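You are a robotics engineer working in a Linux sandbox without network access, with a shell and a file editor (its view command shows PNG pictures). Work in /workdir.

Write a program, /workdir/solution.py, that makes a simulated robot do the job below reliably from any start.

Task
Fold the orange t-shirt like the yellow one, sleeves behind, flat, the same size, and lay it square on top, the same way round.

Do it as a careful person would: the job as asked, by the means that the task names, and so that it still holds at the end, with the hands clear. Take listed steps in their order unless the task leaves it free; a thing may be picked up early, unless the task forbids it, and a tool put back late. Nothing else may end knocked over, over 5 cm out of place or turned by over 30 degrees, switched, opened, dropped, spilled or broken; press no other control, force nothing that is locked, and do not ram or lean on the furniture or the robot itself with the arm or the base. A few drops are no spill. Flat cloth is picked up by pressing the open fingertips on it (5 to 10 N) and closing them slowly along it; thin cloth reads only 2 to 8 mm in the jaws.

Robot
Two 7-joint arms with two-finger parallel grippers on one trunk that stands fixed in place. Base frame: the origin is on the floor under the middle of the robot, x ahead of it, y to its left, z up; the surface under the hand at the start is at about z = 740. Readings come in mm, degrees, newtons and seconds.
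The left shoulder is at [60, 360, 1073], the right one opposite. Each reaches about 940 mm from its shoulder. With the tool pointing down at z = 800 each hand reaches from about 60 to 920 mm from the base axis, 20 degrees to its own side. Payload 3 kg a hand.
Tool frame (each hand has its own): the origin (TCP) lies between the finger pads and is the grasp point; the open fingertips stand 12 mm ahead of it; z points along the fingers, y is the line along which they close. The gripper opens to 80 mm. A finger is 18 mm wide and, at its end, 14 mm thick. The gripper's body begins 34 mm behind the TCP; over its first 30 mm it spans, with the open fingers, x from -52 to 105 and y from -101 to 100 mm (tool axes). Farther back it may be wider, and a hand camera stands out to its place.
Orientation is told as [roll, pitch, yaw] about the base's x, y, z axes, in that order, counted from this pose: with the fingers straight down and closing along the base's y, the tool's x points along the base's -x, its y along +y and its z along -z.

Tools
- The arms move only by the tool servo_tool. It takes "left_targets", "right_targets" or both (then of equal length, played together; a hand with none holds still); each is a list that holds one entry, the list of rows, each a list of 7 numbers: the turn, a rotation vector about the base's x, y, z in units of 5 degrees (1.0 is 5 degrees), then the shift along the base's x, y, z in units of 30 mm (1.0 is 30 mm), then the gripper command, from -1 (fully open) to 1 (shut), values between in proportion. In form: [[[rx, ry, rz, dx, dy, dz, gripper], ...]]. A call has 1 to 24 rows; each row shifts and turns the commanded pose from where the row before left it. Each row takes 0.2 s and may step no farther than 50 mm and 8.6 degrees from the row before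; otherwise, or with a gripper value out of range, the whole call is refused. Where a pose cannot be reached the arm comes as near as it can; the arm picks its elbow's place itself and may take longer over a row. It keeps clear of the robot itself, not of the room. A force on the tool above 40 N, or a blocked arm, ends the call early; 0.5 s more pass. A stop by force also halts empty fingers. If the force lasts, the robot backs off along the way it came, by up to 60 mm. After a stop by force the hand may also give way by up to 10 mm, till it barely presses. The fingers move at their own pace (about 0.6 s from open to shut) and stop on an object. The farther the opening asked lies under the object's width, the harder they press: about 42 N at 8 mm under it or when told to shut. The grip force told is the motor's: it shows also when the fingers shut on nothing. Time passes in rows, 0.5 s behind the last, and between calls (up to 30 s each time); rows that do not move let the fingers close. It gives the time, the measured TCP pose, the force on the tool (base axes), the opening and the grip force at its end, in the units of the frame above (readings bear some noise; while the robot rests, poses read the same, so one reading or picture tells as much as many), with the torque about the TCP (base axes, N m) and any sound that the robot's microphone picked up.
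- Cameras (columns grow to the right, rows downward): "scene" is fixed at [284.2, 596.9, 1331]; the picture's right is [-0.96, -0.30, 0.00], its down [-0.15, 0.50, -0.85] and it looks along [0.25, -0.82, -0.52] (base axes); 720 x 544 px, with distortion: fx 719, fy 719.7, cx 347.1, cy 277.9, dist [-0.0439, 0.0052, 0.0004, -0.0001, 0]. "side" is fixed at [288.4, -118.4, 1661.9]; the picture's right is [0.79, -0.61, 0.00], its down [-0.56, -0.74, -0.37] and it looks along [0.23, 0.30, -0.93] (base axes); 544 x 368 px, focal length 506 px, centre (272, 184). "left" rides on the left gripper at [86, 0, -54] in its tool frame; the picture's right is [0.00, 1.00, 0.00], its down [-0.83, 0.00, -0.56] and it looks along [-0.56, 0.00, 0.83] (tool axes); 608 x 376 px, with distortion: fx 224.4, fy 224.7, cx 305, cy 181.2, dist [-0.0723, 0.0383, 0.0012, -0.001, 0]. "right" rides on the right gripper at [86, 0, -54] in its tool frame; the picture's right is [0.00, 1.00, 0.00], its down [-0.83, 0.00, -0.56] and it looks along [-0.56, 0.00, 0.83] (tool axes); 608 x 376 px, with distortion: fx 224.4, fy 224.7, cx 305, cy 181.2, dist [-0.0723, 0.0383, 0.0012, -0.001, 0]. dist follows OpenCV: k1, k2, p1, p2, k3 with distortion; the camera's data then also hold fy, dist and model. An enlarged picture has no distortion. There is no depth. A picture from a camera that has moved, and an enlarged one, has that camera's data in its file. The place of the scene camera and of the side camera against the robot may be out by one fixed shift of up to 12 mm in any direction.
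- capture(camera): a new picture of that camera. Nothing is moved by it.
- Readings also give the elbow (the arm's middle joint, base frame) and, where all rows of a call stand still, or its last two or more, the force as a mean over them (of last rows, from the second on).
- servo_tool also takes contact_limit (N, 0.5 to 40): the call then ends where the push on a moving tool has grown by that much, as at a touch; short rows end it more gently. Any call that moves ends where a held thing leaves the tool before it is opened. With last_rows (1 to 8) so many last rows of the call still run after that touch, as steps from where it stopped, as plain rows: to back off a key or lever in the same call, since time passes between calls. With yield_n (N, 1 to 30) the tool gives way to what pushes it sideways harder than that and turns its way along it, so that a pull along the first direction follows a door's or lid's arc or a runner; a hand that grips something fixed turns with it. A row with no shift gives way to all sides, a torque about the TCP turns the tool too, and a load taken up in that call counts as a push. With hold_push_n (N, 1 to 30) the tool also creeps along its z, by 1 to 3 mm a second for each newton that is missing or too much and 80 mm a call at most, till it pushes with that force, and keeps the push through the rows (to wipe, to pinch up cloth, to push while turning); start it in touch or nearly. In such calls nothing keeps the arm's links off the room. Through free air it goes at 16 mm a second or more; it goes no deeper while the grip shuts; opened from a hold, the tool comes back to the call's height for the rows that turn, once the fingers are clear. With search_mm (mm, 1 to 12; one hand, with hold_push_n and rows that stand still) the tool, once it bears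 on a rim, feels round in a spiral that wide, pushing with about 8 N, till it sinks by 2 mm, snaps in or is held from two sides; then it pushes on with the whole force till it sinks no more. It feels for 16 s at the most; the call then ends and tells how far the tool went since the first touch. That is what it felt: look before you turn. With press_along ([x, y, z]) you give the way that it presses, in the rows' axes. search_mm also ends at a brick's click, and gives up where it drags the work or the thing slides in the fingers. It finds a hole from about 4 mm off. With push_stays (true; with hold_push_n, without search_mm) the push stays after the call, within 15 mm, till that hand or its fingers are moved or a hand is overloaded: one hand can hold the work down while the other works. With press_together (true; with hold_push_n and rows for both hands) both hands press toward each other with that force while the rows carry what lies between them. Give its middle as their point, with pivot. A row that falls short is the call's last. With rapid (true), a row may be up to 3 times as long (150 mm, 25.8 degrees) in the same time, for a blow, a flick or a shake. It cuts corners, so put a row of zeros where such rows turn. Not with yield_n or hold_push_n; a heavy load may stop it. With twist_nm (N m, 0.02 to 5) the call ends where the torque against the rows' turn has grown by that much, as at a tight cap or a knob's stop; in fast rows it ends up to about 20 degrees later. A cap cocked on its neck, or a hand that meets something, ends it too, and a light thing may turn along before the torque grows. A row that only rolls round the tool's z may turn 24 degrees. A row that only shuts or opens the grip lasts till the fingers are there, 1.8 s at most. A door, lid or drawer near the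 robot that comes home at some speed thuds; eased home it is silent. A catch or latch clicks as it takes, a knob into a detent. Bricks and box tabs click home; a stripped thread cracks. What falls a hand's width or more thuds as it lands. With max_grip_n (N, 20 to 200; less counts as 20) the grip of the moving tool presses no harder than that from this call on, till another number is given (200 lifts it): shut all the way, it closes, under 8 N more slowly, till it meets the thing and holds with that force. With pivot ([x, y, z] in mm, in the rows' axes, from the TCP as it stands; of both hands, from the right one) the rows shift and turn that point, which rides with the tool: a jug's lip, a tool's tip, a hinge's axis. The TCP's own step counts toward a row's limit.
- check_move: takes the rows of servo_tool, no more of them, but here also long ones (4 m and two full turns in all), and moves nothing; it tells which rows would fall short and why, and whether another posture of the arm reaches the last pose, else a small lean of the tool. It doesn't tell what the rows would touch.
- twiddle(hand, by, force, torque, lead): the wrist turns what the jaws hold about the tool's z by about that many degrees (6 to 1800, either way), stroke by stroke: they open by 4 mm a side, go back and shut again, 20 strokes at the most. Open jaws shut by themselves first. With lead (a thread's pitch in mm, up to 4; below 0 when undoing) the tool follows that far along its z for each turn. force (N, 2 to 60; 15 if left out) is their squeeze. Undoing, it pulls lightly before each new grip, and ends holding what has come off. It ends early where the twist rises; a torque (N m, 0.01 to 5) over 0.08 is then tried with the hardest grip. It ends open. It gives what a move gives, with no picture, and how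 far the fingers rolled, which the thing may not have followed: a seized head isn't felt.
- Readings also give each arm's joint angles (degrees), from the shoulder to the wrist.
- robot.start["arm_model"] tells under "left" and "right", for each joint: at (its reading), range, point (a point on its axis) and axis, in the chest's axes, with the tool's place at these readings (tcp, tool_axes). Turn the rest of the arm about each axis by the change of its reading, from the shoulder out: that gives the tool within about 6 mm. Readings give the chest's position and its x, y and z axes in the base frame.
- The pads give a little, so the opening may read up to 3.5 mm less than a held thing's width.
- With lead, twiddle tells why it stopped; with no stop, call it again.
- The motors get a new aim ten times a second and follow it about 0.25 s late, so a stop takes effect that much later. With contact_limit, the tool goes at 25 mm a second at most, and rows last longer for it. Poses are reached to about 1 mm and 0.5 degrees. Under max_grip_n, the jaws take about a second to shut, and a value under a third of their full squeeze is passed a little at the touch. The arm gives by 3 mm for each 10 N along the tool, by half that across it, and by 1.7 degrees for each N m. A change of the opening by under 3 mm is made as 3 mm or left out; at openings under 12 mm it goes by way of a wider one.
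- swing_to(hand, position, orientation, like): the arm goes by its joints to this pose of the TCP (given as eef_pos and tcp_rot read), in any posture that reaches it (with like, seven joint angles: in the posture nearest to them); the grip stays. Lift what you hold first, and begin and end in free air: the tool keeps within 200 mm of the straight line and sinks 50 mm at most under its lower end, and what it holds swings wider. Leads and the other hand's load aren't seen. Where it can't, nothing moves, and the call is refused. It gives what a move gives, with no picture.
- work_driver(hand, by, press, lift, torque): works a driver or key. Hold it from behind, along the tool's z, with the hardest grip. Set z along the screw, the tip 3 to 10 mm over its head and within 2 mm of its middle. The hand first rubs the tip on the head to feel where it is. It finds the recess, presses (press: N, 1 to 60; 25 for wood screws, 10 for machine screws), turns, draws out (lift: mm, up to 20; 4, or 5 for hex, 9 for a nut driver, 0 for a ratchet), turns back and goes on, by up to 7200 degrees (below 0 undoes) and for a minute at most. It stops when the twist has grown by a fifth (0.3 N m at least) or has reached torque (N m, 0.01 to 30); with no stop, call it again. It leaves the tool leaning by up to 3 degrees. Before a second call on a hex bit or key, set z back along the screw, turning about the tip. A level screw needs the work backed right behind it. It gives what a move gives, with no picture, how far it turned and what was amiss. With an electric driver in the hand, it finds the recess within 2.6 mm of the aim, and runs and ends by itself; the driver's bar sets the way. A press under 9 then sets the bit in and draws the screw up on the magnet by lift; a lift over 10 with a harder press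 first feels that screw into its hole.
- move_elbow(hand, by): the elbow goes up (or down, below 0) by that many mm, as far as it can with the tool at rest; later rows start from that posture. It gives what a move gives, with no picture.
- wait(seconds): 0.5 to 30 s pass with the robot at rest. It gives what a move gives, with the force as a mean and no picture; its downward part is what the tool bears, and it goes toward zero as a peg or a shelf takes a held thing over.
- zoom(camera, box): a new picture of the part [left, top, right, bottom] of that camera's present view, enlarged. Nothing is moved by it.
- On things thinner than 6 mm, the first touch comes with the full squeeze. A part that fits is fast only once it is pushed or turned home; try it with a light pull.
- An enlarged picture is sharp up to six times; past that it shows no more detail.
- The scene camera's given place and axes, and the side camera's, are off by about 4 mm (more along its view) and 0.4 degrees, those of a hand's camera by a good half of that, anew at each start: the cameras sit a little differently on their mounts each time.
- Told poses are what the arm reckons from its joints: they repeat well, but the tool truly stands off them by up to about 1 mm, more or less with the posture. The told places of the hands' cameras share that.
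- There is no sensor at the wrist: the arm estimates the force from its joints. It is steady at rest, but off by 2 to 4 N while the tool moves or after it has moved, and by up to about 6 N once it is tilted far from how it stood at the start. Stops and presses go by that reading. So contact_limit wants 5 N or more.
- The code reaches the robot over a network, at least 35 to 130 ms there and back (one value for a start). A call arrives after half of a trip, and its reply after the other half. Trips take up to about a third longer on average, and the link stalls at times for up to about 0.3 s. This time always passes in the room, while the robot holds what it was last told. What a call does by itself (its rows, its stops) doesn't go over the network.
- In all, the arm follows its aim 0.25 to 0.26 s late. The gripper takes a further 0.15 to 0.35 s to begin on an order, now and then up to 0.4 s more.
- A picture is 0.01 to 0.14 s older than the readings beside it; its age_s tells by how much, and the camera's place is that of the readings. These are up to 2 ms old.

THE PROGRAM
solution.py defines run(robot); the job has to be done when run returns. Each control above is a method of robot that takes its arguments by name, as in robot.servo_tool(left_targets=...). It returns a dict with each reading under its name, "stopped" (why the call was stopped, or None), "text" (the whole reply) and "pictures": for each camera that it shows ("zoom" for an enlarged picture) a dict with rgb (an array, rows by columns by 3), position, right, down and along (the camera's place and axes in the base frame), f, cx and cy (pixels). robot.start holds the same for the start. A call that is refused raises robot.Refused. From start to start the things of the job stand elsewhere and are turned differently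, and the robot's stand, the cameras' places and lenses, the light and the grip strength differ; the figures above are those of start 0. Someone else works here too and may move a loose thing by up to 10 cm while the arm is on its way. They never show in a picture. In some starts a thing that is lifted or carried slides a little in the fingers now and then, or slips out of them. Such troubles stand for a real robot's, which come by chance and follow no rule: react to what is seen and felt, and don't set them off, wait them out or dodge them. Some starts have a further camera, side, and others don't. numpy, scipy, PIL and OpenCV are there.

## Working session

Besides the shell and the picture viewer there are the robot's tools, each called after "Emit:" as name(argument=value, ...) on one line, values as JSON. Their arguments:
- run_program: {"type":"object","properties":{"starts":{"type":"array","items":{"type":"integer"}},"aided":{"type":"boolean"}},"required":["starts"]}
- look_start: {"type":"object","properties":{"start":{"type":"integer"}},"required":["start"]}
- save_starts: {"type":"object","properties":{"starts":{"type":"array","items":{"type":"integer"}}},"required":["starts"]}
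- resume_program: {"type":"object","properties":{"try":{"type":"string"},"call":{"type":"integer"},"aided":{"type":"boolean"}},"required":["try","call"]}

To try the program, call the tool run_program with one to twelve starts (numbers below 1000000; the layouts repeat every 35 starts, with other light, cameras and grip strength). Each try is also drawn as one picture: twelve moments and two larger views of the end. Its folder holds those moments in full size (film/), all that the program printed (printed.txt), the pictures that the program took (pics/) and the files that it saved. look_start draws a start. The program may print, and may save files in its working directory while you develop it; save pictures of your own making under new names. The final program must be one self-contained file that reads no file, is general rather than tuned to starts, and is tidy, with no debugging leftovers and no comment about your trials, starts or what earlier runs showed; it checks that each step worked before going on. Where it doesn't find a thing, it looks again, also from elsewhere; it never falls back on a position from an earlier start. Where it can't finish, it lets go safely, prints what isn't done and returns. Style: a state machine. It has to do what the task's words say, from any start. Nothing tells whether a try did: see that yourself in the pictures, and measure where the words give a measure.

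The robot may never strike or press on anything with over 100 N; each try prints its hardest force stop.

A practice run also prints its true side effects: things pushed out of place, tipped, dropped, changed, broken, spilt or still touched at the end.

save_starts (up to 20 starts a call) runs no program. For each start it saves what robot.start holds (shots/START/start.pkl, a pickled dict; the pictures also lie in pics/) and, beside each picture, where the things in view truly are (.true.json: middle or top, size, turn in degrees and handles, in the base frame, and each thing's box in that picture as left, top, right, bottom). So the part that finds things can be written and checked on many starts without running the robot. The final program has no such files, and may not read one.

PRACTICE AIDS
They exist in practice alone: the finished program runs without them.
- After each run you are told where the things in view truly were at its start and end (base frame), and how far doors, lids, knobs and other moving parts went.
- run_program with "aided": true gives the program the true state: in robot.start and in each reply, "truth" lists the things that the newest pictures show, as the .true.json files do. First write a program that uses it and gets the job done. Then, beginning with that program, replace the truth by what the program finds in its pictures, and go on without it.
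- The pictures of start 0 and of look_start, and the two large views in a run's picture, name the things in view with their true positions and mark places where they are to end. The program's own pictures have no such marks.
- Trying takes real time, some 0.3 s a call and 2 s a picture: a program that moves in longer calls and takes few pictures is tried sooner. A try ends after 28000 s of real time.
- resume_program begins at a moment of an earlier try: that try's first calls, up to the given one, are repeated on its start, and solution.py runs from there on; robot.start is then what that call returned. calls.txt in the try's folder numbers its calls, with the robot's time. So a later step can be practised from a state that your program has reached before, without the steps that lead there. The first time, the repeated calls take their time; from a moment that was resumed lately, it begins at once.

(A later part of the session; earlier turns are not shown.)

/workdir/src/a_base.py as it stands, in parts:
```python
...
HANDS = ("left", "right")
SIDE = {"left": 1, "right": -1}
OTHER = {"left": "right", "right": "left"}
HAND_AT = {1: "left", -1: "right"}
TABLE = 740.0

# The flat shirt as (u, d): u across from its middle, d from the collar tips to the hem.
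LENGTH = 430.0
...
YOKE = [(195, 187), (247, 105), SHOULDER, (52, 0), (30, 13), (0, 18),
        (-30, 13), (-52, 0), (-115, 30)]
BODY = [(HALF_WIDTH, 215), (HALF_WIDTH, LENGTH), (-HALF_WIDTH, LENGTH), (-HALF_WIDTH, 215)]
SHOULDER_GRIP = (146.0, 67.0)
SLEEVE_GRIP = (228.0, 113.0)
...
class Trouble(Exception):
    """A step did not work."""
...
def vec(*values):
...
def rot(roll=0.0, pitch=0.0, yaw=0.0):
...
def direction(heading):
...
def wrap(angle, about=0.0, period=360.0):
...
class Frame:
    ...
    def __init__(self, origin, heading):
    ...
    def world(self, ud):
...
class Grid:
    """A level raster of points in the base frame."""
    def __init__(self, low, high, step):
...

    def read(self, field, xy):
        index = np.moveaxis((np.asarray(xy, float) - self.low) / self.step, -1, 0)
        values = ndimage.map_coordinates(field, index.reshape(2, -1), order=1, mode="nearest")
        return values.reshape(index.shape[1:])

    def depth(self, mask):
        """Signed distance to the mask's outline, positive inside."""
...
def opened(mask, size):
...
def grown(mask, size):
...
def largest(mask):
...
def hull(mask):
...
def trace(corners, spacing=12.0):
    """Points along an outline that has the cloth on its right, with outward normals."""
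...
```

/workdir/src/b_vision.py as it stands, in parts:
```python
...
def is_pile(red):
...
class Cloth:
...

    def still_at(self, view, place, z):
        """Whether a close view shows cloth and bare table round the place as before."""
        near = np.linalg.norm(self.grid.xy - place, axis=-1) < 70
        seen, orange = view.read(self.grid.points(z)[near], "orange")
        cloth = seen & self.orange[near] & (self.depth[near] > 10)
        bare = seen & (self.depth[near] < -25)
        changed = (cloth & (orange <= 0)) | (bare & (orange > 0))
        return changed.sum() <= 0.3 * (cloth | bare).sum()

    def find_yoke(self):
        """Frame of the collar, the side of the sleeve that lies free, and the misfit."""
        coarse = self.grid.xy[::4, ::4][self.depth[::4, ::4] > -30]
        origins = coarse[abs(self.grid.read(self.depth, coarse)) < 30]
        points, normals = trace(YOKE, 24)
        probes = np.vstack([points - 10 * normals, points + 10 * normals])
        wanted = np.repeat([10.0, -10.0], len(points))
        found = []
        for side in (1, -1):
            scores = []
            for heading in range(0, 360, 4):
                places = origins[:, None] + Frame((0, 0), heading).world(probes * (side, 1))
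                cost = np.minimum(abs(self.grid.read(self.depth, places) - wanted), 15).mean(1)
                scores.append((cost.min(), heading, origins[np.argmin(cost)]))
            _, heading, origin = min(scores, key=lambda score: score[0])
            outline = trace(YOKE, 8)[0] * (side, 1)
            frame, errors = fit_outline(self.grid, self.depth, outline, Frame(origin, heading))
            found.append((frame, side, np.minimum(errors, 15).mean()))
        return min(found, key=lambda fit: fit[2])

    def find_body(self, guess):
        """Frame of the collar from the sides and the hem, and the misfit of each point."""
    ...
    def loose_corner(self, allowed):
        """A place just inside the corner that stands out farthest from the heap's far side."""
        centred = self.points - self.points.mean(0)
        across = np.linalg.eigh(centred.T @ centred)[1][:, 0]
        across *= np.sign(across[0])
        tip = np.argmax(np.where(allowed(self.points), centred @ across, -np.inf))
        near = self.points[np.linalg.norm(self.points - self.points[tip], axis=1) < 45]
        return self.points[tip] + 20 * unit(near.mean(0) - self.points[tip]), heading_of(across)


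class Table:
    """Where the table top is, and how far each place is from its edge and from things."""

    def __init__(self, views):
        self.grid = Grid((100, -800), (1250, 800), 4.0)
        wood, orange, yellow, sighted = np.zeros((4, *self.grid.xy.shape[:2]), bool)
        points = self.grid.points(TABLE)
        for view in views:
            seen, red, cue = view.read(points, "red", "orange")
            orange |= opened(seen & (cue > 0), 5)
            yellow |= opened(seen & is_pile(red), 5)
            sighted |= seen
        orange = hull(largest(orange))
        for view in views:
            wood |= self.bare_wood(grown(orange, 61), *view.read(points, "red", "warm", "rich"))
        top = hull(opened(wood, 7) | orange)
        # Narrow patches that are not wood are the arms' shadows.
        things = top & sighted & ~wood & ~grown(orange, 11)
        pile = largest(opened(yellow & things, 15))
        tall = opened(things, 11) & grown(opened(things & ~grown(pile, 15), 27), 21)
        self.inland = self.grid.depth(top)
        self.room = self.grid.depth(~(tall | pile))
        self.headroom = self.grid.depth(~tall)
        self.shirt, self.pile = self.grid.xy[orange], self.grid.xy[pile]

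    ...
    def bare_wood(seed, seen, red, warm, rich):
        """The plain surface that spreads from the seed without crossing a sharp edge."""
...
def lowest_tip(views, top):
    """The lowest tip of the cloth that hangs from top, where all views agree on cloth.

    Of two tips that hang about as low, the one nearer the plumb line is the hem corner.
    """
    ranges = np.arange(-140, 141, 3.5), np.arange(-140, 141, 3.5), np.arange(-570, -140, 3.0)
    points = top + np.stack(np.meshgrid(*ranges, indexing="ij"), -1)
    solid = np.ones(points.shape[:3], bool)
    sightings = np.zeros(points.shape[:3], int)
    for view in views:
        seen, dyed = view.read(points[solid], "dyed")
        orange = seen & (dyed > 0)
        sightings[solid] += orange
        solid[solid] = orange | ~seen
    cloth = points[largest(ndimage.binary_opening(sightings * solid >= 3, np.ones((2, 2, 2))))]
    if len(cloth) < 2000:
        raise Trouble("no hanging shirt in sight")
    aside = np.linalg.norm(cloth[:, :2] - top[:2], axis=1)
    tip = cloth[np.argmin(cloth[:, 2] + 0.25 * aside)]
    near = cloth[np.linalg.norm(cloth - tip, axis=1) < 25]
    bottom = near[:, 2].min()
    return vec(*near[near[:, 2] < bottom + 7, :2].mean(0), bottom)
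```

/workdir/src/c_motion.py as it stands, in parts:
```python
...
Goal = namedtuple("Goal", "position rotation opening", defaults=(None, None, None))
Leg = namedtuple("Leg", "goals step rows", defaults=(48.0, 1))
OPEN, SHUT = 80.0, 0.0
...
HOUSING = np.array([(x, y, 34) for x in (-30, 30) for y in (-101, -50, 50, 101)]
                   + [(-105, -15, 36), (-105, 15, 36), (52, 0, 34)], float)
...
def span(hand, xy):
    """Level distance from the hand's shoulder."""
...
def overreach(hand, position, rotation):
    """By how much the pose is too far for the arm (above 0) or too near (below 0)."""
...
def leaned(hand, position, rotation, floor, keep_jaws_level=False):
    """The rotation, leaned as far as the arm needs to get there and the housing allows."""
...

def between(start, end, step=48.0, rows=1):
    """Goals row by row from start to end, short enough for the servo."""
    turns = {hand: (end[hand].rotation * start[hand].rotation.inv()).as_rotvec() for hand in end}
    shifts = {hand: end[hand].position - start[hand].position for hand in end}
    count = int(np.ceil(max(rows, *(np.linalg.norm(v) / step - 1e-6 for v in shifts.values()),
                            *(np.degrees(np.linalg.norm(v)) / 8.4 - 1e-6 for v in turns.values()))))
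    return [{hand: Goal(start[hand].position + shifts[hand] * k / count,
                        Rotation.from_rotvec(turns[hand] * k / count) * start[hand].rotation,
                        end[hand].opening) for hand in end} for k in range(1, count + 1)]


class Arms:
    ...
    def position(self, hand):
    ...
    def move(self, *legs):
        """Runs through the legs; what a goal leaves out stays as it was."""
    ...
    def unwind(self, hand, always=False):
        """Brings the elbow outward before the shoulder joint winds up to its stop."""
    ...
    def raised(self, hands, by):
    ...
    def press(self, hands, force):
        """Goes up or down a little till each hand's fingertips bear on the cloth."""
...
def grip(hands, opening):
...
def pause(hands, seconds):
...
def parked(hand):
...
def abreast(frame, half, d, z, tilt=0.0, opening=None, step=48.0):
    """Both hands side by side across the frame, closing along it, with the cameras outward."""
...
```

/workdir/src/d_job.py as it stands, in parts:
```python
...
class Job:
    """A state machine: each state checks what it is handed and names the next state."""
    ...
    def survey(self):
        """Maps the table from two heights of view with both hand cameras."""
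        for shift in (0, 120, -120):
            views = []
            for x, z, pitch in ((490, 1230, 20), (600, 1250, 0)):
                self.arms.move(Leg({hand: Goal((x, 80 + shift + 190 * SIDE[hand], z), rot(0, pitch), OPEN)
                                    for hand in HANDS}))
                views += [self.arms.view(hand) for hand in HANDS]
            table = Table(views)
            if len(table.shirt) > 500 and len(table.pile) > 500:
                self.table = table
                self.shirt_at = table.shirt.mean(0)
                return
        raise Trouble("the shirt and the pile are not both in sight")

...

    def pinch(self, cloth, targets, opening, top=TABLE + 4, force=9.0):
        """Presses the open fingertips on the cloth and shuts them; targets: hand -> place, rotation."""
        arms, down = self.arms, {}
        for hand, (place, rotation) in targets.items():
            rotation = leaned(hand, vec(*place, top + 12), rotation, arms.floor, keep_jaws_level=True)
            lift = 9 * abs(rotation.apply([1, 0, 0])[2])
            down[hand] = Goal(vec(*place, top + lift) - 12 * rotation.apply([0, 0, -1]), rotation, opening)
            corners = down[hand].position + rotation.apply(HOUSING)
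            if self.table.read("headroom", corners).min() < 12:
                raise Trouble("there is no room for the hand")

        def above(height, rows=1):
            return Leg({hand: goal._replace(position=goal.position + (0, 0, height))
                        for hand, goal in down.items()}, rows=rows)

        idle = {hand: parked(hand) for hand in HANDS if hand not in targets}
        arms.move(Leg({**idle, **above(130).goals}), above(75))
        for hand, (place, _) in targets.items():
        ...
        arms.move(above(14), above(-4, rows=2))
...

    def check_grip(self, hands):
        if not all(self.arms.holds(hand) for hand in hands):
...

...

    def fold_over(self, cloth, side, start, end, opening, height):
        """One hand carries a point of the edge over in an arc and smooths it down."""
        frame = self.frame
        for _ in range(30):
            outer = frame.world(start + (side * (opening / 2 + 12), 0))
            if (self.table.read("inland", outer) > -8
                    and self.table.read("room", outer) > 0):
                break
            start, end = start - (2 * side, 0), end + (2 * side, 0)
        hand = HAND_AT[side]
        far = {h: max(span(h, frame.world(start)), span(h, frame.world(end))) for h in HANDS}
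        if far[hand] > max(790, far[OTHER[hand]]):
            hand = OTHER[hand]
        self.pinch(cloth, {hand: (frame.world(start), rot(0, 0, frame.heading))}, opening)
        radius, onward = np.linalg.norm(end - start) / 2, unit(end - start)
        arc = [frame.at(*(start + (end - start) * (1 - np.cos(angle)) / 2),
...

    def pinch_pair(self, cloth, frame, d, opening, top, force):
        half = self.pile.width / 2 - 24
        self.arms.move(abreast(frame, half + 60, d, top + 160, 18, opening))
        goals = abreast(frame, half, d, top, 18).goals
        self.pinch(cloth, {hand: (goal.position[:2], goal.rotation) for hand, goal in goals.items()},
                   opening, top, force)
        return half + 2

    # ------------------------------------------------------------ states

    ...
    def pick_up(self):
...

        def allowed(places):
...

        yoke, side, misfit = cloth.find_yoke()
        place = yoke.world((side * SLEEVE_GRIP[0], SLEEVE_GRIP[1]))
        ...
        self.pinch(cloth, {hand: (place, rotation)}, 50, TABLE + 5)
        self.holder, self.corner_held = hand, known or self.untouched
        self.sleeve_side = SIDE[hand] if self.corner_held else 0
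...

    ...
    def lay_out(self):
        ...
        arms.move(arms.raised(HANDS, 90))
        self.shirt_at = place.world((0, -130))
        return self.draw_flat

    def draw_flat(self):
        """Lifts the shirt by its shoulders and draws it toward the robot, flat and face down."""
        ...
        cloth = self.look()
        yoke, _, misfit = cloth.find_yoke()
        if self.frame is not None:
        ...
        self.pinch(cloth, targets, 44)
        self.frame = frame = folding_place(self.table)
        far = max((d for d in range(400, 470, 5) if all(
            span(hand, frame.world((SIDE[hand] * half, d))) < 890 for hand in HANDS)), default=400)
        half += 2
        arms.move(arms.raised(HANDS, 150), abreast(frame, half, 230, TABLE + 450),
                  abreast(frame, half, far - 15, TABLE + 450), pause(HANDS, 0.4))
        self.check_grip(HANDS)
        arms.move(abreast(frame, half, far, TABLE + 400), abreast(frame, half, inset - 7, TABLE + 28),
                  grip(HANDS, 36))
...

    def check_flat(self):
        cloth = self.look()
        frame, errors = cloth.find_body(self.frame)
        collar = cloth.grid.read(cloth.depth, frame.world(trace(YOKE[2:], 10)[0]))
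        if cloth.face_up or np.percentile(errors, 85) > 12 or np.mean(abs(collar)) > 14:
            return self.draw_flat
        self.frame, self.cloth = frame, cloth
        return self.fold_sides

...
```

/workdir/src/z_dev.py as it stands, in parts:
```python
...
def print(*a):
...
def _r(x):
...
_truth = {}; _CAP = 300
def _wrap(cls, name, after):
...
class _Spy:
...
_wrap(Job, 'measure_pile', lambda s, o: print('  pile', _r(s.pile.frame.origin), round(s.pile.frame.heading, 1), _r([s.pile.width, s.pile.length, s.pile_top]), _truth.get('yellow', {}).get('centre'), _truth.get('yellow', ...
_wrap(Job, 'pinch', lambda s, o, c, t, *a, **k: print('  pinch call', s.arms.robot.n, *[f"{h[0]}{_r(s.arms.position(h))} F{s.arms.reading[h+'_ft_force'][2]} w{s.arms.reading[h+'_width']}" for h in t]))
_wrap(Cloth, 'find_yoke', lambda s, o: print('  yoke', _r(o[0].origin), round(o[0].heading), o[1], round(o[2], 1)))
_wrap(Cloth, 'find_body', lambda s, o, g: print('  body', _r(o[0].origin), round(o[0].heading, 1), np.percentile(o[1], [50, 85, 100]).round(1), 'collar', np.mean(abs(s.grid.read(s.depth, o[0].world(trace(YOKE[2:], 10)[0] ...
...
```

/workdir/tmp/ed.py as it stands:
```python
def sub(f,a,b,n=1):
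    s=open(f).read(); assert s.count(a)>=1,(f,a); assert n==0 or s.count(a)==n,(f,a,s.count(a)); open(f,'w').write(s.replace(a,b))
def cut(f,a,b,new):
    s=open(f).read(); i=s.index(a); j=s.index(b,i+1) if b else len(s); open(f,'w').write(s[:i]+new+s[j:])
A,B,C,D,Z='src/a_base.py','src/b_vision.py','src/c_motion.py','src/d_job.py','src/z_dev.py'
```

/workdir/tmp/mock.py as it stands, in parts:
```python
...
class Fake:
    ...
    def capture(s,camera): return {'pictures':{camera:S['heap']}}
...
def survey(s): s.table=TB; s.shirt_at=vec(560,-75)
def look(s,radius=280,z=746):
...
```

View /workdir/tmp/a.png

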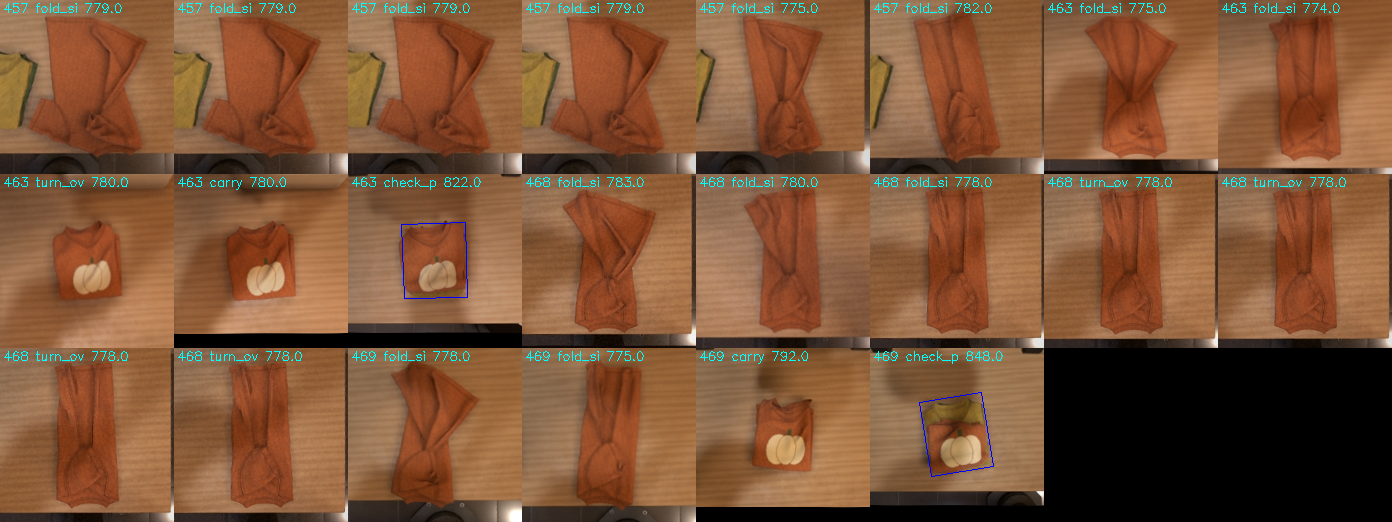

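```bash
cd /workdir && f(){ sed 's/out of reach, approached as far as the arm can//; s/(1 is at the shoulder)//; s/(the readings are from after the stop)[^]]*\]//' | cut -c1-260; }; echo 457; sed -n '/state: check_flat/,$p' runs/017_start457/log.txt | head -8 | f; echo 463;  sed -n '/state: check_flat/,$p' runs/017_start463/log.txt | f; echo 468; grep -A3 -m1 "state: turn_over" runs/017_start468/log.txt | f;  grep "!!" runs/017_start468/log.txt | sed -n '7p;13p' | f; grep -h -m1 body runs/017_start46[89]/log.txt; echo 455; grep -B3 -m1 "!!" runs/017_start455/log.txt | f; echo 460; grep "!!" runs/017_start460/log.txt | f; echo 469; sed -n '/state: turn_over/,$p' runs/017_start469/log.txt | f
```

```text
457
  75.3 state: check_flat
  78.8   look check_flat call 50 area 138952   top 769.0
  78.8   body [360, -258] 4.4 [3.1 5.2 6.9] collar 5.8 plan [380, -270] 5.0
  78.8 state: fold_sides
  85.7   pinch call 54 r[532, -452, 756] F6.6 w3.7
  94.1 !! 57 ['stopped in row 3 (left hand): the force on the tool passed its limit at 40 N  ([458, -34, 793], [46, 30, -1, 124, 1, 26, 48]) ([602, -480, 953], [-48, 12, 37, 124, -10, 46, -5])
  95.2 trouble: stopped in row 3 (left hand): the force on the tool passed its limit at 40 N (the readings are from after the stop); the commanded pose is now the measured one
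  97.1 state: fold_sides
463
  77.8 state: check_flat
  81.4   look check_flat call 50 area 138296   top 765.0
  81.4   body [234, 63] 1.4 [2.8 7.4 9.8] collar 4.7 plan [250, 60] 0.0
  81.4 state: fold_sides
  89.3   pinch call 54 r[397, -139, 756] F8.0 w4.2
 105.6   pinch call 64 l[345, 284, 756] F-0.4 w2.4
 117.6   look fold_sides call 67 area 72736   top 775.0
 124.6   pinch call 72 r[554, -40, 754] F6.7 w2.9
 138.9   pinch call 77 l[597, 198, 755] F8.6 w2.7
 144.8   look fold_sides call 80 area 73960   top 774.0
 144.8 state: turn_over
 144.8   packet [189, 445] 0.95 4.5
 159.5   pinch call 88 l[268, 127, 758] F9.9 w1.9 r[282, -16, 758] F10.5 w5.4
 159.5 !! 89 ['stopped in row 19 (right hand): the force on the tool passed its limit at 40 N  ([662, 158, 780], [-5, 42, 22, 111, 6, 25, -80]) ([674, 16, 781], [8, 54, 25, 90, -5, 34, -68])
 164.2 trouble: stopped in row 19 (right hand): the force on the tool passed its limit at 40 N (the readings are from after the stop); the commanded pose is now the measured one
 166.3 state: turn_over
 170.1   look turn_over call 92 area 41328 up  top 780.0
 170.1   packet [201, 230] 0.93 3.8
 170.1 state: carry
 174.4   pile [431, 457] 1.8 [190, 224, 777] [429.0, 457.0, 771.0] -89.0
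 177.9   look carry call 98 area 40484 up  top 780.0
 177.9   packet [199, 227] 0.94 3.8
 189.4   pinch call 106 l[480, 148, 761] F8.9 w8.0 r[490, 2, 762] F9.4 w7.7
 202.9 state: check_pile
 207.3   look check_pile call 113 area 27196   top 822.0
 207.3   packet [197, 208] 0.95 4.5
 207.3 packet: [ 7. 13.] 2.8 197 208
 207.3 The orange t-shirt lies folded on the pile.
 207.3 end real 1563
468
 157.7 state: turn_over
 157.7   packet [185, 435] 0.97 0.6
 163.9 !! 86 ['left hand : row 1 (row 1: joint 1 at its end ; short by 8.0 mm and 0.0 degrees)'] ([264, 77, 814], [165, -18, -109, 168, 42, -10, -79]) ([269, -71, 809], [16, 13, 46, 155, 102, 0, -133])
 165.0 !! 87 ['left hand : row 1 (row 1: joint 1 at its end ; short by 38.0 mm and 1.0 degrees)'] ([263, 77, 814], [165, -18, -109, 168, 42, -10, -79]) ([266, -72, 775], [33, 20, 26, 148, 125, 2, -158])
 169.7 !! 92 ['left hand : row 1 (row 1: joint 1 at its end ; short by 28.0 mm and 1.0 degrees)'] ([263, 77, 814], [165, -18, -109, 168, 41, -10, -79]) ([266, -71, 759], [39, 22, 20, 146, 130, 4, -164])
 175.7 !! 98 ['left hand : row 1 (row 1: joint 1 at its end ; short by 27.0 mm and 1.0 degrees)'] ([264, 82, 812], [164, -19, -109, 168, 41, -10, -79]) ([266, -72, 758], [40, 22, 19, 146, 131, 4, -165])
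  87.0   body [233, 1] 1.0 [1.6 6.8 9.3] collar 5.1 plan [250, 0] 0.0
  84.5   body [355, 126] -5.0 [ 2.4 11.3 13. ] collar 8.1 plan [380, 120] -5.0
455
 119.0 state: draw_flat
 129.6   look draw_flat call 84 area 85512   top 770.0
 129.6   yoke [527, 136] 321 -1 1.8
 135.1 !! 88 ['stopped in row 4 (left hand): the force on the tool passed its limit at 41 N  ([674, 204, 771], [-28, 57, 48, 101, -55, 50, -83]) ([489, -19, 756], [20, 35, 16, 124, -24, 24, 5])
460
 208.6 !! 127 ['stopped in row 1 (left hand): the force on the tool passed its limit at 40 N  ([288, 186, 755], [49, 17, -18, 170, -30, -7, -19]) ([330, -98, 755], [19, 22, 14, 153, -50, 7, -17])
 228.8 !! 141 ['stopped in row 1 (left hand): the force on the tool passed its limit at 40 N  ([284, 190, 756], [51, 15, -8, 171, 12, -4, -49]) ([328, -96, 755], [15, 23, 18, 153, -55, 8, -13])
 262.4 !! 162 ['stopped in row 1 (right hand): the force on the tool passed its limit at 40 N  ([286, 191, 755], [44, 17, -19, 168, -51, -5, -4]) ([333, -95, 755], [9, 24, 23, 151, -58, 10, -12])
469
 133.7 state: turn_over
 133.7   packet [173, 443] 0.96 -4.9
 146.8   pinch call 80 l[412, 196, 758] F8.8 w4.0 r[397, 50, 758] F7.1 w6.4
 157.0 state: carry
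 163.9   pile [557, 480] 9.1 [188, 223, 778] [560.0, 478.0, 771.0] -81.0
 167.3   look carry call 88 area 33788 up  top 792.0
 167.3   packet [174, 211] 0.98 -3.4
 181.9   pinch call 96 l[580, 175, 759] F8.4 w8.0 r[572, 29, 760] F6.7 w5.6
 197.9 state: check_pile
 202.3   look check_pile call 103 area 24084 up  top 848.0
 202.3   packet [176, 163] 0.88 2.9
 202.3 packet: [  5. -31.] -6.2 176 163
 202.3 The orange t-shirt lies folded on the pile.
 202.3 end real 1671
```

```bash
cd /workdir && cat > tmp/e1.py <<'E'

_CAP = 60
def _exp(robot):
    s = int(os.getcwd().split('start')[1]); job = Job(robot); _J['job'] = job; arms = job.arms
    inset, opening, shift = [(13, 36, 0), (13, 46, 0), (20, 34, 0), (16, 40, 8)][(s // 35) % 4]
    arms.move(Leg({hand: Goal((540, 260 * SIDE[hand], 1150), rot(0, 10), OPEN) for hand in HANDS}))
    for hand in HANDS: arms.unwind(hand, always=True)
    job.survey(); cloth = job.look(210, TABLE + 8)
    place, heading = cloth.loose_corner(lambda q: np.ones(len(q), bool))
    place = place + (20 - inset) * direction(heading) + shift * direction(heading + 90)
    print('variant', inset, opening, shift)
    job.pinch(None, {'right': (place, rot(0, 0, heading))}, opening, TABLE + 5)
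    arms.move(arms.raised(['right'], 150), Leg({'right': Goal((560, 0, 1390), rot(0, 0, 90))}), pause(['right'], 1))
    robot.capture(camera='scene')
    print('result', arms.reading['right_width'], [int(p[2]) for p in _truth['orange']['own_corners']])
def run(robot):
    try: _exp(_Spy(robot))
    except Exception: print(traceback.format_exc())
E
cat src/z_dev.py tmp/e1.py > tmp/tail.py; sh mk.sh tmp/tail.py; cat mk.sh
```

```text
cd /workdir; cat src/a_base.py src/b_vision.py src/c_motion.py src/d_job.py $@ > solution.py; python -m pyflakes solution.py 2>/dev/null; python -c "exec(compile(open('solution.py').read().replace(\"open('log.txt', 'w')\",'None'),'s','exec'))"
```

Emit:
run_program(starts=[0,35,70,105,9,44,79,114,20,55,90,125], aided=true)

```text
start 0: the program ran to its end; ended at 28 s after 17 calls; force stops 0; side effects: child tee is still touched; picture: runs/018_start0/film.png
truly, at the start (base frame, mm): orange t-shirt middle [540.0, 55.0, 768.0], its own corners (two of the hem, then the upper outer ends) [[545.0, 98.0, 742.0], [528.0, 29.0, 741.0], [608.0, 72.0, 751.0], [575.0, 125.0, 741.0]], the middle of its top edge [578.0, 108.0, 754.0], 19% lying open; folded yellow t-shirt middle [542.0, 304.0, 771.0], turned -78.0 degrees; folded green t-shirt middle [555.0, 305.0, 750.0], turned -81.0 degrees
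truly, at the end (base frame, mm): orange t-shirt middle [566.0, -32.0, 1151.0], its own corners (two of the hem, then the upper outer ends) [[619.0, -9.0, 936.0], [612.0, 31.0, 1098.0], [564.0, -16.0, 1379.0], [545.0, -105.0, 951.0]], the middle of its top edge [542.0, 25.0, 1159.0], 10% lying open; folded yellow t-shirt middle [542.0, 304.0, 771.0], turned -78.0 degrees; folded green t-shirt middle [555.0, 305.0, 750.0], turned -81.0 degrees

start 35: the program ran to its end; ended at 29 s after 17 calls; force stops 0; side effects: child tee is still touched; picture: runs/018_start35/film.png
truly, at the start (base frame, mm): orange t-shirt middle [540.0, 55.0, 768.0], its own corners (two of the hem, then the upper outer ends) [[545.0, 98.0, 742.0], [528.0, 29.0, 741.0], [608.0, 72.0, 751.0], [575.0, 125.0, 741.0]], the middle of its top edge [578.0, 108.0, 754.0], 19% lying open; folded yellow t-shirt middle [542.0, 304.0, 771.0], turned -78.0 degrees; folded green t-shirt middle [555.0, 305.0, 750.0], turned -81.0 degrees
truly, at the end (base frame, mm): orange t-shirt middle [563.0, -31.0, 1149.0], its own corners (two of the hem, then the upper outer ends) [[606.0, 8.0, 931.0], [581.0, 50.0, 1094.0], [561.0, -17.0, 1385.0], [535.0, -101.0, 950.0]], the middle of its top edge [521.0, 33.0, 1163.0], 11% lying open; folded yellow t-shirt middle [542.0, 304.0, 771.0], turned -78.0 degrees; folded green t-shirt middle [555.0, 305.0, 750.0], turned -81.0 degrees

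start 70: the program ran to its end; ended at 26 s after 17 calls; force stops 0; side effects: child tee is still touched; picture: runs/018_start70/film.png
truly, at the start (base frame, mm): orange t-shirt middle [540.0, 55.0, 768.0], its own corners (two of the hem, then the upper outer ends) [[545.0, 98.0, 742.0], [528.0, 29.0, 741.0], [608.0, 72.0, 751.0], [575.0, 125.0, 741.0]], the middle of its top edge [578.0, 108.0, 754.0], 19% lying open; folded yellow t-shirt middle [542.0, 304.0, 771.0], turned -78.0 degrees; folded green t-shirt middle [555.0, 305.0, 750.0], turned -81.0 degrees
truly, at the end (base frame, mm): orange t-shirt middle [565.0, -21.0, 1146.0], its own corners (two of the hem, then the upper outer ends) [[613.0, 17.0, 931.0], [596.0, 53.0, 1093.0], [564.0, -2.0, 1374.0], [531.0, -88.0, 947.0]], the middle of its top edge [536.0, 42.0, 1160.0], 11% lying open; folded yellow t-shirt middle [542.0, 304.0, 771.0], turned -78.0 degrees; folded green t-shirt middle [555.0, 305.0, 750.0], turned -81.0 degrees

start 105: the program ran to its end; ended at 25 s after 17 calls; force stops 0; side effects: child tee is still touched; picture: runs/018_start105/film.png
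truly, at the start (base frame, mm): orange t-shirt middle [540.0, 55.0, 768.0], its own corners (two of the hem, then the upper outer ends) [[545.0, 98.0, 742.0], [528.0, 29.0, 741.0], [608.0, 72.0, 751.0], [575.0, 125.0, 741.0]], the middle of its top edge [578.0, 108.0, 754.0], 19% lying open; folded yellow t-shirt middle [542.0, 304.0, 771.0], turned -78.0 degrees; folded green t-shirt middle [555.0, 305.0, 750.0], turned -81.0 degrees
truly, at the end (base frame, mm): orange t-shirt middle [564.0, -22.0, 1149.0], its own corners (two of the hem, then the upper outer ends) [[615.0, 1.0, 929.0], [607.0, 42.0, 1090.0], [554.0, -3.0, 1364.0], [526.0, -80.0, 954.0]], the middle of its top edge [525.0, 45.0, 1174.0], 11% lying open; folded yellow t-shirt middle [542.0, 304.0, 771.0], turned -78.0 degrees; folded green t-shirt middle [555.0, 305.0, 750.0], turned -81.0 degrees

start 9: the program ran to its end; ended at 29 s after 16 calls; force stops 0; side effects: child tee is still touched; picture: runs/018_start9/film.png
truly, at the start (base frame, mm): orange t-shirt middle [369.0, 9.0, 768.0], its own corners (two of the hem, then the upper outer ends) [[375.0, 52.0, 742.0], [356.0, -16.0, 741.0], [437.0, 24.0, 751.0], [406.0, 79.0, 741.0]], the middle of its top edge [408.0, 61.0, 754.0], 19% lying open; folded yellow t-shirt middle [457.0, 344.0, 771.0], turned -63.0 degrees; folded green t-shirt middle [469.0, 339.0, 750.0], turned -66.0 degrees; washing basket middle [895.0, -5.0, 780.0], turned -90.0 degrees
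truly, at the end (base frame, mm): orange t-shirt middle [565.0, -27.0, 1148.0], its own corners (two of the hem, then the upper outer ends) [[625.0, 1.0, 935.0], [621.0, 36.0, 1096.0], [563.0, -13.0, 1378.0], [528.0, -91.0, 949.0]], the middle of its top edge [537.0, 39.0, 1163.0], 11% lying open; folded yellow t-shirt middle [457.0, 344.0, 771.0], turned -63.0 degrees; folded green t-shirt middle [469.0, 339.0, 750.0], turned -66.0 degrees

start 44: the program ran to its end; ended at 25 s after 17 calls; force stops 0; side effects: child tee is still touched; picture: runs/018_start44/film.png
truly, at the start (base frame, mm): orange t-shirt middle [369.0, 9.0, 768.0], its own corners (two of the hem, then the upper outer ends) [[375.0, 52.0, 742.0], [356.0, -16.0, 741.0], [437.0, 24.0, 751.0], [406.0, 79.0, 741.0]], the middle of its top edge [408.0, 61.0, 754.0], 19% lying open; folded yellow t-shirt middle [457.0, 344.0, 771.0], turned -63.0 degrees; folded green t-shirt middle [469.0, 339.0, 750.0], turned -66.0 degrees
truly, at the end (base frame, mm): orange t-shirt middle [563.0, -27.0, 1213.0], its own corners (two of the hem, then the upper outer ends) [[582.0, -38.0, 945.0], [619.0, 8.0, 1103.0], [562.0, -15.0, 1386.0], [627.0, 2.0, 1172.0]], the middle of its top edge [554.0, -17.0, 1359.0], 9% lying open; folded yellow t-shirt middle [457.0, 344.0, 771.0], turned -63.0 degrees; folded green t-shirt middle [469.0, 339.0, 750.0], turned -66.0 degrees

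start 79: the program ran to its end; ended at 23 s after 16 calls; force stops 0; side effects: child tee is still touched; picture: runs/018_start79/film.png
truly, at the start (base frame, mm): orange t-shirt middle [369.0, 9.0, 768.0], its own corners (two of the hem, then the upper outer ends) [[375.0, 52.0, 742.0], [356.0, -16.0, 741.0], [437.0, 24.0, 751.0], [406.0, 79.0, 741.0]], the middle of its top edge [408.0, 61.0, 754.0], 19% lying open; folded yellow t-shirt middle [457.0, 344.0, 771.0], turned -63.0 degrees; folded green t-shirt middle [469.0, 339.0, 750.0], turned -66.0 degrees
truly, at the end (base frame, mm): orange t-shirt middle [570.0, -21.0, 1147.0], its own corners (two of the hem, then the upper outer ends) [[616.0, 22.0, 936.0], [600.0, 54.0, 1098.0], [562.0, -5.0, 1377.0], [573.0, -96.0, 947.0]], the middle of its top edge [520.0, 26.0, 1155.0], 11% lying open; folded yellow t-shirt middle [457.0, 344.0, 771.0], turned -63.0 degrees; folded green t-shirt middle [469.0, 339.0, 750.0], turned -66.0 degrees

start 114: the program ran to its end; ended at 27 s after 16 calls; force stops 0; side effects: child tee is still touched; picture: runs/018_start114/film.png
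truly, at the start (base frame, mm): orange t-shirt middle [369.0, 9.0, 768.0], its own corners (two of the hem, then the upper outer ends) [[375.0, 52.0, 742.0], [356.0, -16.0, 741.0], [437.0, 24.0, 751.0], [406.0, 79.0, 741.0]], the middle of its top edge [408.0, 61.0, 754.0], 19% lying open; folded yellow t-shirt middle [457.0, 344.0, 771.0], turned -63.0 degrees; folded green t-shirt middle [469.0, 339.0, 750.0], turned -66.0 degrees
truly, at the end (base frame, mm): orange t-shirt middle [563.0, -21.0, 1141.0], its own corners (two of the hem, then the upper outer ends) [[620.0, -5.0, 924.0], [635.0, 20.0, 1085.0], [556.0, 5.0, 1355.0], [503.0, -56.0, 943.0]], the middle of its top edge [555.0, 54.0, 1167.0], 11% lying open; folded yellow t-shirt middle [457.0, 344.0, 771.0], turned -63.0 degrees; folded green t-shirt middle [469.0, 339.0, 750.0], turned -66.0 degrees

start 20: the program ran to its end; ended at 23 s after 16 calls; force stops 0; side effects: child tee is still touched; picture: runs/018_start20/film.png
truly, at the start (base frame, mm): orange t-shirt middle [641.0, 45.0, 768.0], its own corners (two of the hem, then the upper outer ends) [[639.0, 88.0, 742.0], [634.0, 18.0, 741.0], [705.0, 73.0, 751.0], [664.0, 120.0, 741.0]], the middle of its top edge [670.0, 104.0, 754.0], 20% lying open; folded yellow t-shirt middle [650.0, 381.0, 771.0], turned -106.0 degrees; folded green t-shirt middle [657.0, 371.0, 750.0], turned -108.0 degrees
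truly, at the end (base frame, mm): orange t-shirt middle [562.0, -28.0, 1148.0], its own corners (two of the hem, then the upper outer ends) [[604.0, 6.0, 930.0], [593.0, 38.0, 1092.0], [563.0, -15.0, 1373.0], [550.0, -86.0, 948.0]], the middle of its top edge [529.0, 19.0, 1158.0], 10% lying open; folded yellow t-shirt middle [650.0, 381.0, 771.0], turned -106.0 degrees; folded green t-shirt middle [657.0, 371.0, 750.0], turned -108.0 degrees

start 55: the program ran to its end; ended at 23 s after 17 calls; force stops 0; side effects: child tee is still touched; picture: runs/018_start55/film.png
truly, at the start (base frame, mm): orange t-shirt middle [641.0, 45.0, 768.0], its own corners (two of the hem, then the upper outer ends) [[639.0, 88.0, 742.0], [634.0, 18.0, 741.0], [705.0, 73.0, 751.0], [664.0, 120.0, 741.0]], the middle of its top edge [670.0, 104.0, 754.0], 20% lying open; folded yellow t-shirt middle [650.0, 381.0, 771.0], turned -106.0 degrees; folded green t-shirt middle [657.0, 371.0, 750.0], turned -108.0 degrees
truly, at the end (base frame, mm): orange t-shirt middle [561.0, -25.0, 1154.0], its own corners (two of the hem, then the upper outer ends) [[607.0, 11.0, 936.0], [600.0, 39.0, 1098.0], [561.0, -21.0, 1377.0], [536.0, -97.0, 955.0]], the middle of its top edge [517.0, 35.0, 1172.0], 11% lying open; folded yellow t-shirt middle [650.0, 381.0, 771.0], turned -106.0 degrees; folded green t-shirt middle [657.0, 371.0, 750.0], turned -108.0 degrees

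start 90: the program ran to its end; ended at 24 s after 17 calls; force stops 0; side effects: child tee is still touched; picture: runs/018_start90/film.png
truly, at the start (base frame, mm): orange t-shirt middle [641.0, 45.0, 768.0], its own corners (two of the hem, then the upper outer ends) [[639.0, 88.0, 742.0], [634.0, 18.0, 741.0], [705.0, 73.0, 751.0], [664.0, 120.0, 741.0]], the middle of its top edge [670.0, 104.0, 754.0], 20% lying open; folded yellow t-shirt middle [650.0, 381.0, 771.0], turned -106.0 degrees; folded green t-shirt middle [657.0, 371.0, 750.0], turned -108.0 degrees
truly, at the end (base frame, mm): orange t-shirt middle [566.0, -18.0, 1147.0], its own corners (two of the hem, then the upper outer ends) [[605.0, 22.0, 932.0], [590.0, 51.0, 1096.0], [564.0, -7.0, 1374.0], [562.0, -77.0, 943.0]], the middle of its top edge [523.0, 26.0, 1154.0], 10% lying open; folded yellow t-shirt middle [650.0, 381.0, 771.0], turned -106.0 degrees; folded green t-shirt middle [657.0, 371.0, 750.0], turned -108.0 degrees

start 125: the program ran to its end; ended at 22 s after 16 calls; force stops 0; side effects: child tee is still touched; picture: runs/018_start125/film.png
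truly, at the start (base frame, mm): orange t-shirt middle [641.0, 45.0, 768.0], its own corners (two of the hem, then the upper outer ends) [[639.0, 88.0, 742.0], [634.0, 18.0, 741.0], [705.0, 73.0, 751.0], [664.0, 120.0, 741.0]], the middle of its top edge [670.0, 104.0, 754.0], 20% lying open; folded yellow t-shirt middle [650.0, 381.0, 771.0], turned -106.0 degrees; folded green t-shirt middle [657.0, 371.0, 750.0], turned -108.0 degrees
truly, at the end (base frame, mm): orange t-shirt middle [562.0, -25.0, 1154.0], its own corners (two of the hem, then the upper outer ends) [[615.0, -11.0, 932.0], [607.0, 35.0, 1091.0], [555.0, -3.0, 1351.0], [524.0, -81.0, 959.0]], the middle of its top edge [510.0, 39.0, 1184.0], 10% lying open; folded yellow t-shirt middle [650.0, 381.0, 771.0], turned -106.0 degrees; folded green t-shirt middle [657.0, 371.0, 750.0], turned -108.0 degrees
```

```bash
cd /workdir; for d in runs/018_*; do echo $d $(grep -h "variant\|pinch\|result\|Trouble" $d/log.txt | cut -c8-); done | sort -k3,5
```

```text
runs/018_start0 variant 13 36 0 pinch call 15 r[620, 78, 756] F7.4 w8.4 result 4.8 [937, 1098, 1379, 950]
runs/018_start20 variant 13 36 0 pinch call 14 r[716, 84, 757] F5.9 w5.0 result 4.7 [930, 1092, 1373, 947]
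runs/018_start9 variant 13 36 0 pinch call 14 r[450, 32, 756] F6.8 w8.6 result 5.1 [935, 1095, 1378, 949]
runs/018_start35 variant 13 46 0 pinch call 15 r[622, 79, 754] F6.7 w7.7 result 7.0 [931, 1095, 1385, 949]
runs/018_start44 variant 13 46 0 pinch call 15 r[451, 31, 754] F8.1 w6.1 result 5.8 [945, 1103, 1386, 1172]
runs/018_start55 variant 13 46 0 pinch call 15 r[716, 87, 756] F7.5 w4.5 result 4.4 [936, 1098, 1377, 955]
runs/018_start105 variant 16 40 8 pinch call 15 r[620, 88, 758] F7.3 w4.4 result 4.2 [929, 1090, 1364, 953]
runs/018_start114 variant 16 40 8 pinch call 14 r[452, 41, 757] F8.3 w4.1 result 3.7 [923, 1084, 1355, 943]
runs/018_start125 variant 16 40 8 pinch call 14 r[710, 98, 758] F7.6 w3.7 result 3.4 [932, 1091, 1351, 959]
runs/018_start70 variant 20 34 0 pinch call 15 r[613, 80, 757] F8.3 w6.2 result 4.3 [931, 1094, 1374, 947]
runs/018_start79 variant 20 34 0 pinch call 14 r[442, 29, 757] F6.6 w5.2 result 4.4 [936, 1098, 1377, 947]
runs/018_start90 variant 20 34 0 pinch call 15 r[709, 83, 757] F7.2 w4.5 result 3.9 [932, 1096, 1374, 943]
```

```bash
cd /workdir && python - <<'E'
exec(open('tmp/ed.py').read())
sub(A,'''SHOULDER_GRIP =''','''FLANK = [BODY[3], BODY[2], BODY[1], BODY[0], *YOKE[:3]][::-1]
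SHOULDER_GRIP =''')
s=open(A).read(); s=s.replace('''FLANK = [BODY[3], BODY[2], BODY[1], BODY[0], *YOKE[:3]][::-1]
''','''FLANK = YOKE[2::-1] + BODY
'''); open(A,'w').write(s)
sub(B,'''    def find_yoke(self):
        """Frame of the collar, the side of the sleeve that lies free, and the misfit."""
''','''    def find(self, shape):
        """Where a shape with one sleeve lies: frame of the collar, side of the sleeve, misfit."""
''')
sub(B,'trace(YOKE, 24)','trace(shape, 24)')
sub(B,'trace(YOKE, 8)[0]','trace(shape, 8)[0]')
sub(B,'self.points[tip] + 20 * unit','self.points[tip] + 18 * unit')
sub(B,'cloth[:, 2] + 0.25 * aside','cloth[:, 2] + 0.4 * aside')
cut(B,'    def __init__(self, views):','    def read(self, field','''    def __init__(self, views, earlier=None):
        self.grid = Grid((100, -800), (1250, 800), 4.0)
        wood, orange, yellow, sighted = np.zeros((4, *self.grid.xy.shape[:2]), bool)
        points = self.grid.points(TABLE)
        for view in views:
            seen, red, cue = view.read(points, "red", "orange")
            orange |= opened(seen & (cue > 0), 5)
            yellow |= opened(seen & is_pile(red), 5)
            sighted |= seen
        orange = hull(largest(orange))
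        for view in views:
            wood |= self.bare_wood(grown(orange, 61), *view.read(points, "red", "warm", "rich"))
        top = earlier.inland > 0 if earlier else hull(opened(wood, 7) | orange)
        covered = top & sighted & ~wood
        pile = largest(opened(covered & yellow, 15))
        # Narrow patches that are not wood are the arms' shadows.
        others = covered & ~grown(orange, 11) & ~grown(pile, 15)
        tall = opened(others, 11) & grown(opened(others, 27), 21)
        self.inland = self.grid.depth(top)
        self.room = self.grid.depth(~(tall | (grown(pile, 9) & ~wood)))
        self.headroom = self.grid.depth(~tall)
        self.shirt, self.pile = self.grid.xy[orange], self.grid.xy[pile]

''')
sub(C,'''def between(''','''def pinching(hand, place, rotation, opening, top, floor):
    """The goal at which the open fingertips touch cloth of that height."""
    rotation = leaned(hand, vec(*place, top + 12), rotation, floor, keep_jaws_level=True)
    lift = 9 * abs(rotation.apply([1, 0, 0])[2])
    return Goal(vec(*place, top + lift) - 12 * rotation.apply([0, 0, -1]), rotation, opening)


def between(''')
sub(D,'table = Table(views)','table = Table(views, self.table)')
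cut(D,'    def pinch(self, cloth','        def above(','''    def is_clear(self, goal):
        """Whether fingers and housing keep off the pile and off tall things at this goal."""
        tips = [(x, side * (goal.opening / 2 + 14), -12) for x in (-9, 9) for side in (1, -1)]
        points = goal.position + goal.rotation.apply(np.vstack([HOUSING, tips]))
        on_pile = (self.table.read("room", points) < 5) & (points[:, 2] < self.pile_top)
        on_tall = (self.table.read("headroom", points) < 15) & (points[:, 2] < TALL)
        return not (on_pile | on_tall).any()

    def first_clear(self, hand, options, opening, top=TABLE + 4):
        """The index and goal of the first (place, rotation) at which the hand can pinch."""
        for index, (place, rotation) in enumerate(options):
            goal = pinching(hand, place, rotation, opening, top, self.arms.floor)
            if self.is_clear(goal) and overreach(hand, goal.position, goal.rotation) < 8:
                return index, goal
        raise Trouble("there is no room for the hand")

    def pinch(self, cloth, down, force=9.0):
        """Presses the open fingertips on the cloth at each hand's goal and shuts them."""
        arms = self.arms

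''')
cut(D,'        idle = {hand: parked','    def check_grip','''        idle = {hand: parked(hand) for hand in HANDS if hand not in down}
        arms.move(Leg({**idle, **above(130).goals}), above(75))
        for hand, goal in down.items():
            arms.unwind(hand)
            if cloth is not None and not cloth.still_at(arms.view(hand), goal.position - (0, 0, 12)):
                raise Trouble("the shirt is not where it was")
        arms.move(above(14), above(-4, rows=2))
        arms.press(down, force)
        arms.move(grip(down, SHUT))
        self.check_grip(down)

''')
sub(B,'''    def still_at(self, view, place, z):''','''    def still_at(self, view, place):''')
sub(B,'''self.grid.xy - place, axis=-1) < 70
        seen, orange = view.read(self.grid.points(z)[near]''','''self.grid.xy - place[:2], axis=-1) < 70
        seen, orange = view.read(self.grid.points(place[2])[near]''')
sub(A,'TABLE = 740.0\n','TABLE = 740.0\nTALL = TABLE + 86\n')
cut(D,'    def fold_over(','        radius, onward =','''    def fold_over(self, cloth, side, start, end, opening, height):
        """One hand carries a point of the edge over in an arc and smooths it down."""
        frame = self.frame
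        hand = HAND_AT[side]
        far = {h: max(span(h, frame.world(start)), span(h, frame.world(end))) for h in HANDS}
        if far[hand] > max(790, far[OTHER[hand]]):
            hand = OTHER[hand]
        shifts = [vec(side * u, 0) for u in range(0, 60, 2) if self.table.read(
            "inland", frame.world(start + (side * (opening / 2 + 12 - u), 0))) > -8]
        index, goal = self.first_clear(
            hand, [(frame.world(start - shift), rot(0, 0, frame.heading)) for shift in shifts], opening)
        start, end = start - shifts[index], end + shifts[index]
        self.pinch(cloth, {hand: goal})
''')
cut(D,'    def pinch_pair(','    # ------------------------------------------------------------ states','''    def pinch_pair(self, cloth, frame, d, opening, top, force):
        half = self.pile.width / 2 - 24
        self.arms.move(abreast(frame, half + 60, d, top + 160, 18, opening))
        self.pinch(cloth, {
            hand: self.first_clear(hand, [(goal.position[:2], goal.rotation)], opening, top)[1]
            for hand, goal in abreast(frame, half, d, top, 18).goals.items()}, force)
        return half + 2

''')
cut(D,'        yoke, side, misfit = cloth.find_yoke()','        self.holder, self.corner_held = hand, known','''        sleeves = [fit for fit in (cloth.find(YOKE), cloth.find(FLANK)) if fit[2] < 4]
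        for frame, side, _ in sleeves:
            place = frame.world((side * SLEEVE_GRIP[0], SLEEVE_GRIP[1]))
            hand, heading = HAND_AT[-side if cloth.face_up else side], frame.heading + 90 - 30 * side
            if allowed(place) and span(hand, place) < 830 and cloth.grid.read(cloth.depth, place) > 4:
                known = True
                break
        else:
            place, heading = cloth.loose_corner(allowed)
            hand = "right" if span("right", place) < max(850, span("left", place)) else "left"
            known = False
        options = [(place, rot(0, 0, wrap(heading + turn, 0, 180))) for turn in (0, 20, -20, 45, -45, 90)]
        self.pinch(cloth, {hand: self.first_clear(hand, options, 35)[1]})
''')
sub(D,'''        self.shirt_at = place.world((0, -130))
        return self.draw_flat
''','''        self.shirt_at = place.world((0, -130))
        # A sleeve that was caught in the air is twisted, and would spoil the hold on its shoulder.
        return self.draw_flat if self.sleeve_side else self.pick_up
''')
cut(D,'        yoke, _, misfit = cloth.find_yoke()','        self.frame = frame = folding_place','''        yoke, _, misfit = cloth.find(YOKE)
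        if cloth.face_up or misfit > 4.5 or abs(wrap(yoke.heading)) > 75:
            return self.pick_up
        half, inset = SHOULDER_GRIP
        down = {}
        for hand in HANDS:
            places = yoke.world([(SIDE[hand] * (half - u), inset + d - u / 2)
                                 for u in (0, 12, 24, 36) for d in range(0, 16, 3)])
            places = places[(cloth.grid.read(cloth.depth, places) > 6)
                            & (self.table.read("inland", places) > 12)]
            rotation = rot(0, 0, wrap(yoke.heading) - 90 * SIDE[hand])
            down[hand] = self.first_clear(hand, [(place, rotation) for place in places], 44)[1]
        self.pinch(cloth, down)
        half = np.linalg.norm(down["left"].position - down["right"].position) / 2
''')
sub(D,'''        half += 2
''','''        half = min(half, SHOULDER_GRIP[0]) + 2
''')
sub(D,'abreast(frame, half, inset - 7, TABLE + 28)','abreast(frame, half, inset + 10, TABLE + 28)')
cut(D,'    def check_flat(self):','        self.frame, self.cloth = frame, cloth','''    def check_flat(self):
        cloth = self.look()
        frame, errors = cloth.find_body(self.frame)
        collar = frame.world(trace(YOKE[2:], 10)[0])
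        misfit = abs(cloth.grid.read(cloth.depth, collar[self.table.read("inland", collar) > -8]))
        if cloth.face_up or np.percentile(errors, 85) > 14 or misfit.sum() > 12 * len(collar):
            return self.pick_up
''')
sub(Z,"_wrap(Cloth, 'find_yoke', lambda s, o: print('  yoke',","_wrap(Cloth, 'find', lambda s, o, sh: print('  yoke' if sh is YOKE else '  flank',")
sub(Z,"F{s.arms.reading[h+'_ft_force'][2]} w{s.arms.reading[h+'_width']}","F{s.arms.reading[h+'_ft_force'][2]} w{s.arms.reading[h+'_width']} q{_r(s.arms.reading[h+'_joint angles'])}")
E
grep -n "FLANK" src/a_base.py; python - <<'E'
exec(open('/workdir/src/a_base.py').read())
print(FLANK); p,n=trace(FLANK,60); print(np.c_[p,n].round(1)); p,n=trace(YOKE,60); print(np.c_[p,n].round(1)); p,n=trace(BODY,200); print(np.c_[p,n].round(1))
E
```

```text
32:FLANK = YOKE[2::-1] + BODY
[(132.0, 38.0), (247, 105), (195, 187), (160.0, 215), (160.0, 430.0), (-160.0, 430.0), (-160.0, 215)]
[[ 160.8   54.8   -0.5    0.9]
 [ 218.2   88.2   -0.5    0.9]
 [ 234.   125.5   -0.8   -0.5]
 [ 208.   166.5   -0.8   -0.5]
 [ 177.5  201.    -0.6   -0.8]
 [ 160.   241.9   -1.     0. ]
 [ 160.   295.6   -1.     0. ]
 [ 160.   349.4   -1.     0. ]
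 [ 160.   403.1   -1.     0. ]
 [ 128.   430.    -0.    -1. ]
 [  64.   430.    -0.    -1. ]
 [   0.   430.    -0.    -1. ]
 [ -64.   430.    -0.    -1. ]
 [-128.   430.    -0.    -1. ]
 [-160.   403.1    1.     0. ]
 [-160.   349.4    1.     0. ]
 [-160.   295.6    1.     0. ]
 [-160.   241.9    1.     0. ]]
[[ 2.080e+02  1.665e+02  8.000e-01  5.000e-01]
 [ 2.340e+02  1.255e+02  8.000e-01  5.000e-01]
 [ 2.182e+02  8.820e+01  5.000e-01 -9.000e-01]
 [ 1.608e+02  5.480e+01  5.000e-01 -9.000e-01]
 [ 9.200e+01  1.900e+01  4.000e-01 -9.000e-01]
 [ 4.100e+01  6.500e+00 -5.000e-01 -9.000e-01]
 [ 1.500e+01  1.550e+01 -2.000e-01 -1.000e+00]
 [-1.500e+01  1.550e+01  2.000e-01 -1.000e+00]
 [-4.100e+01  6.500e+00  5.000e-01 -9.000e-01]
 [-8.350e+01  1.500e+01 -4.000e-01 -9.000e-01]]
[[ 160.   322.5   -1.     0. ]
 [  80.   430.    -0.    -1. ]
 [ -80.   430.    -0.    -1. ]
 [-160.   322.5    1.     0. ]]
```

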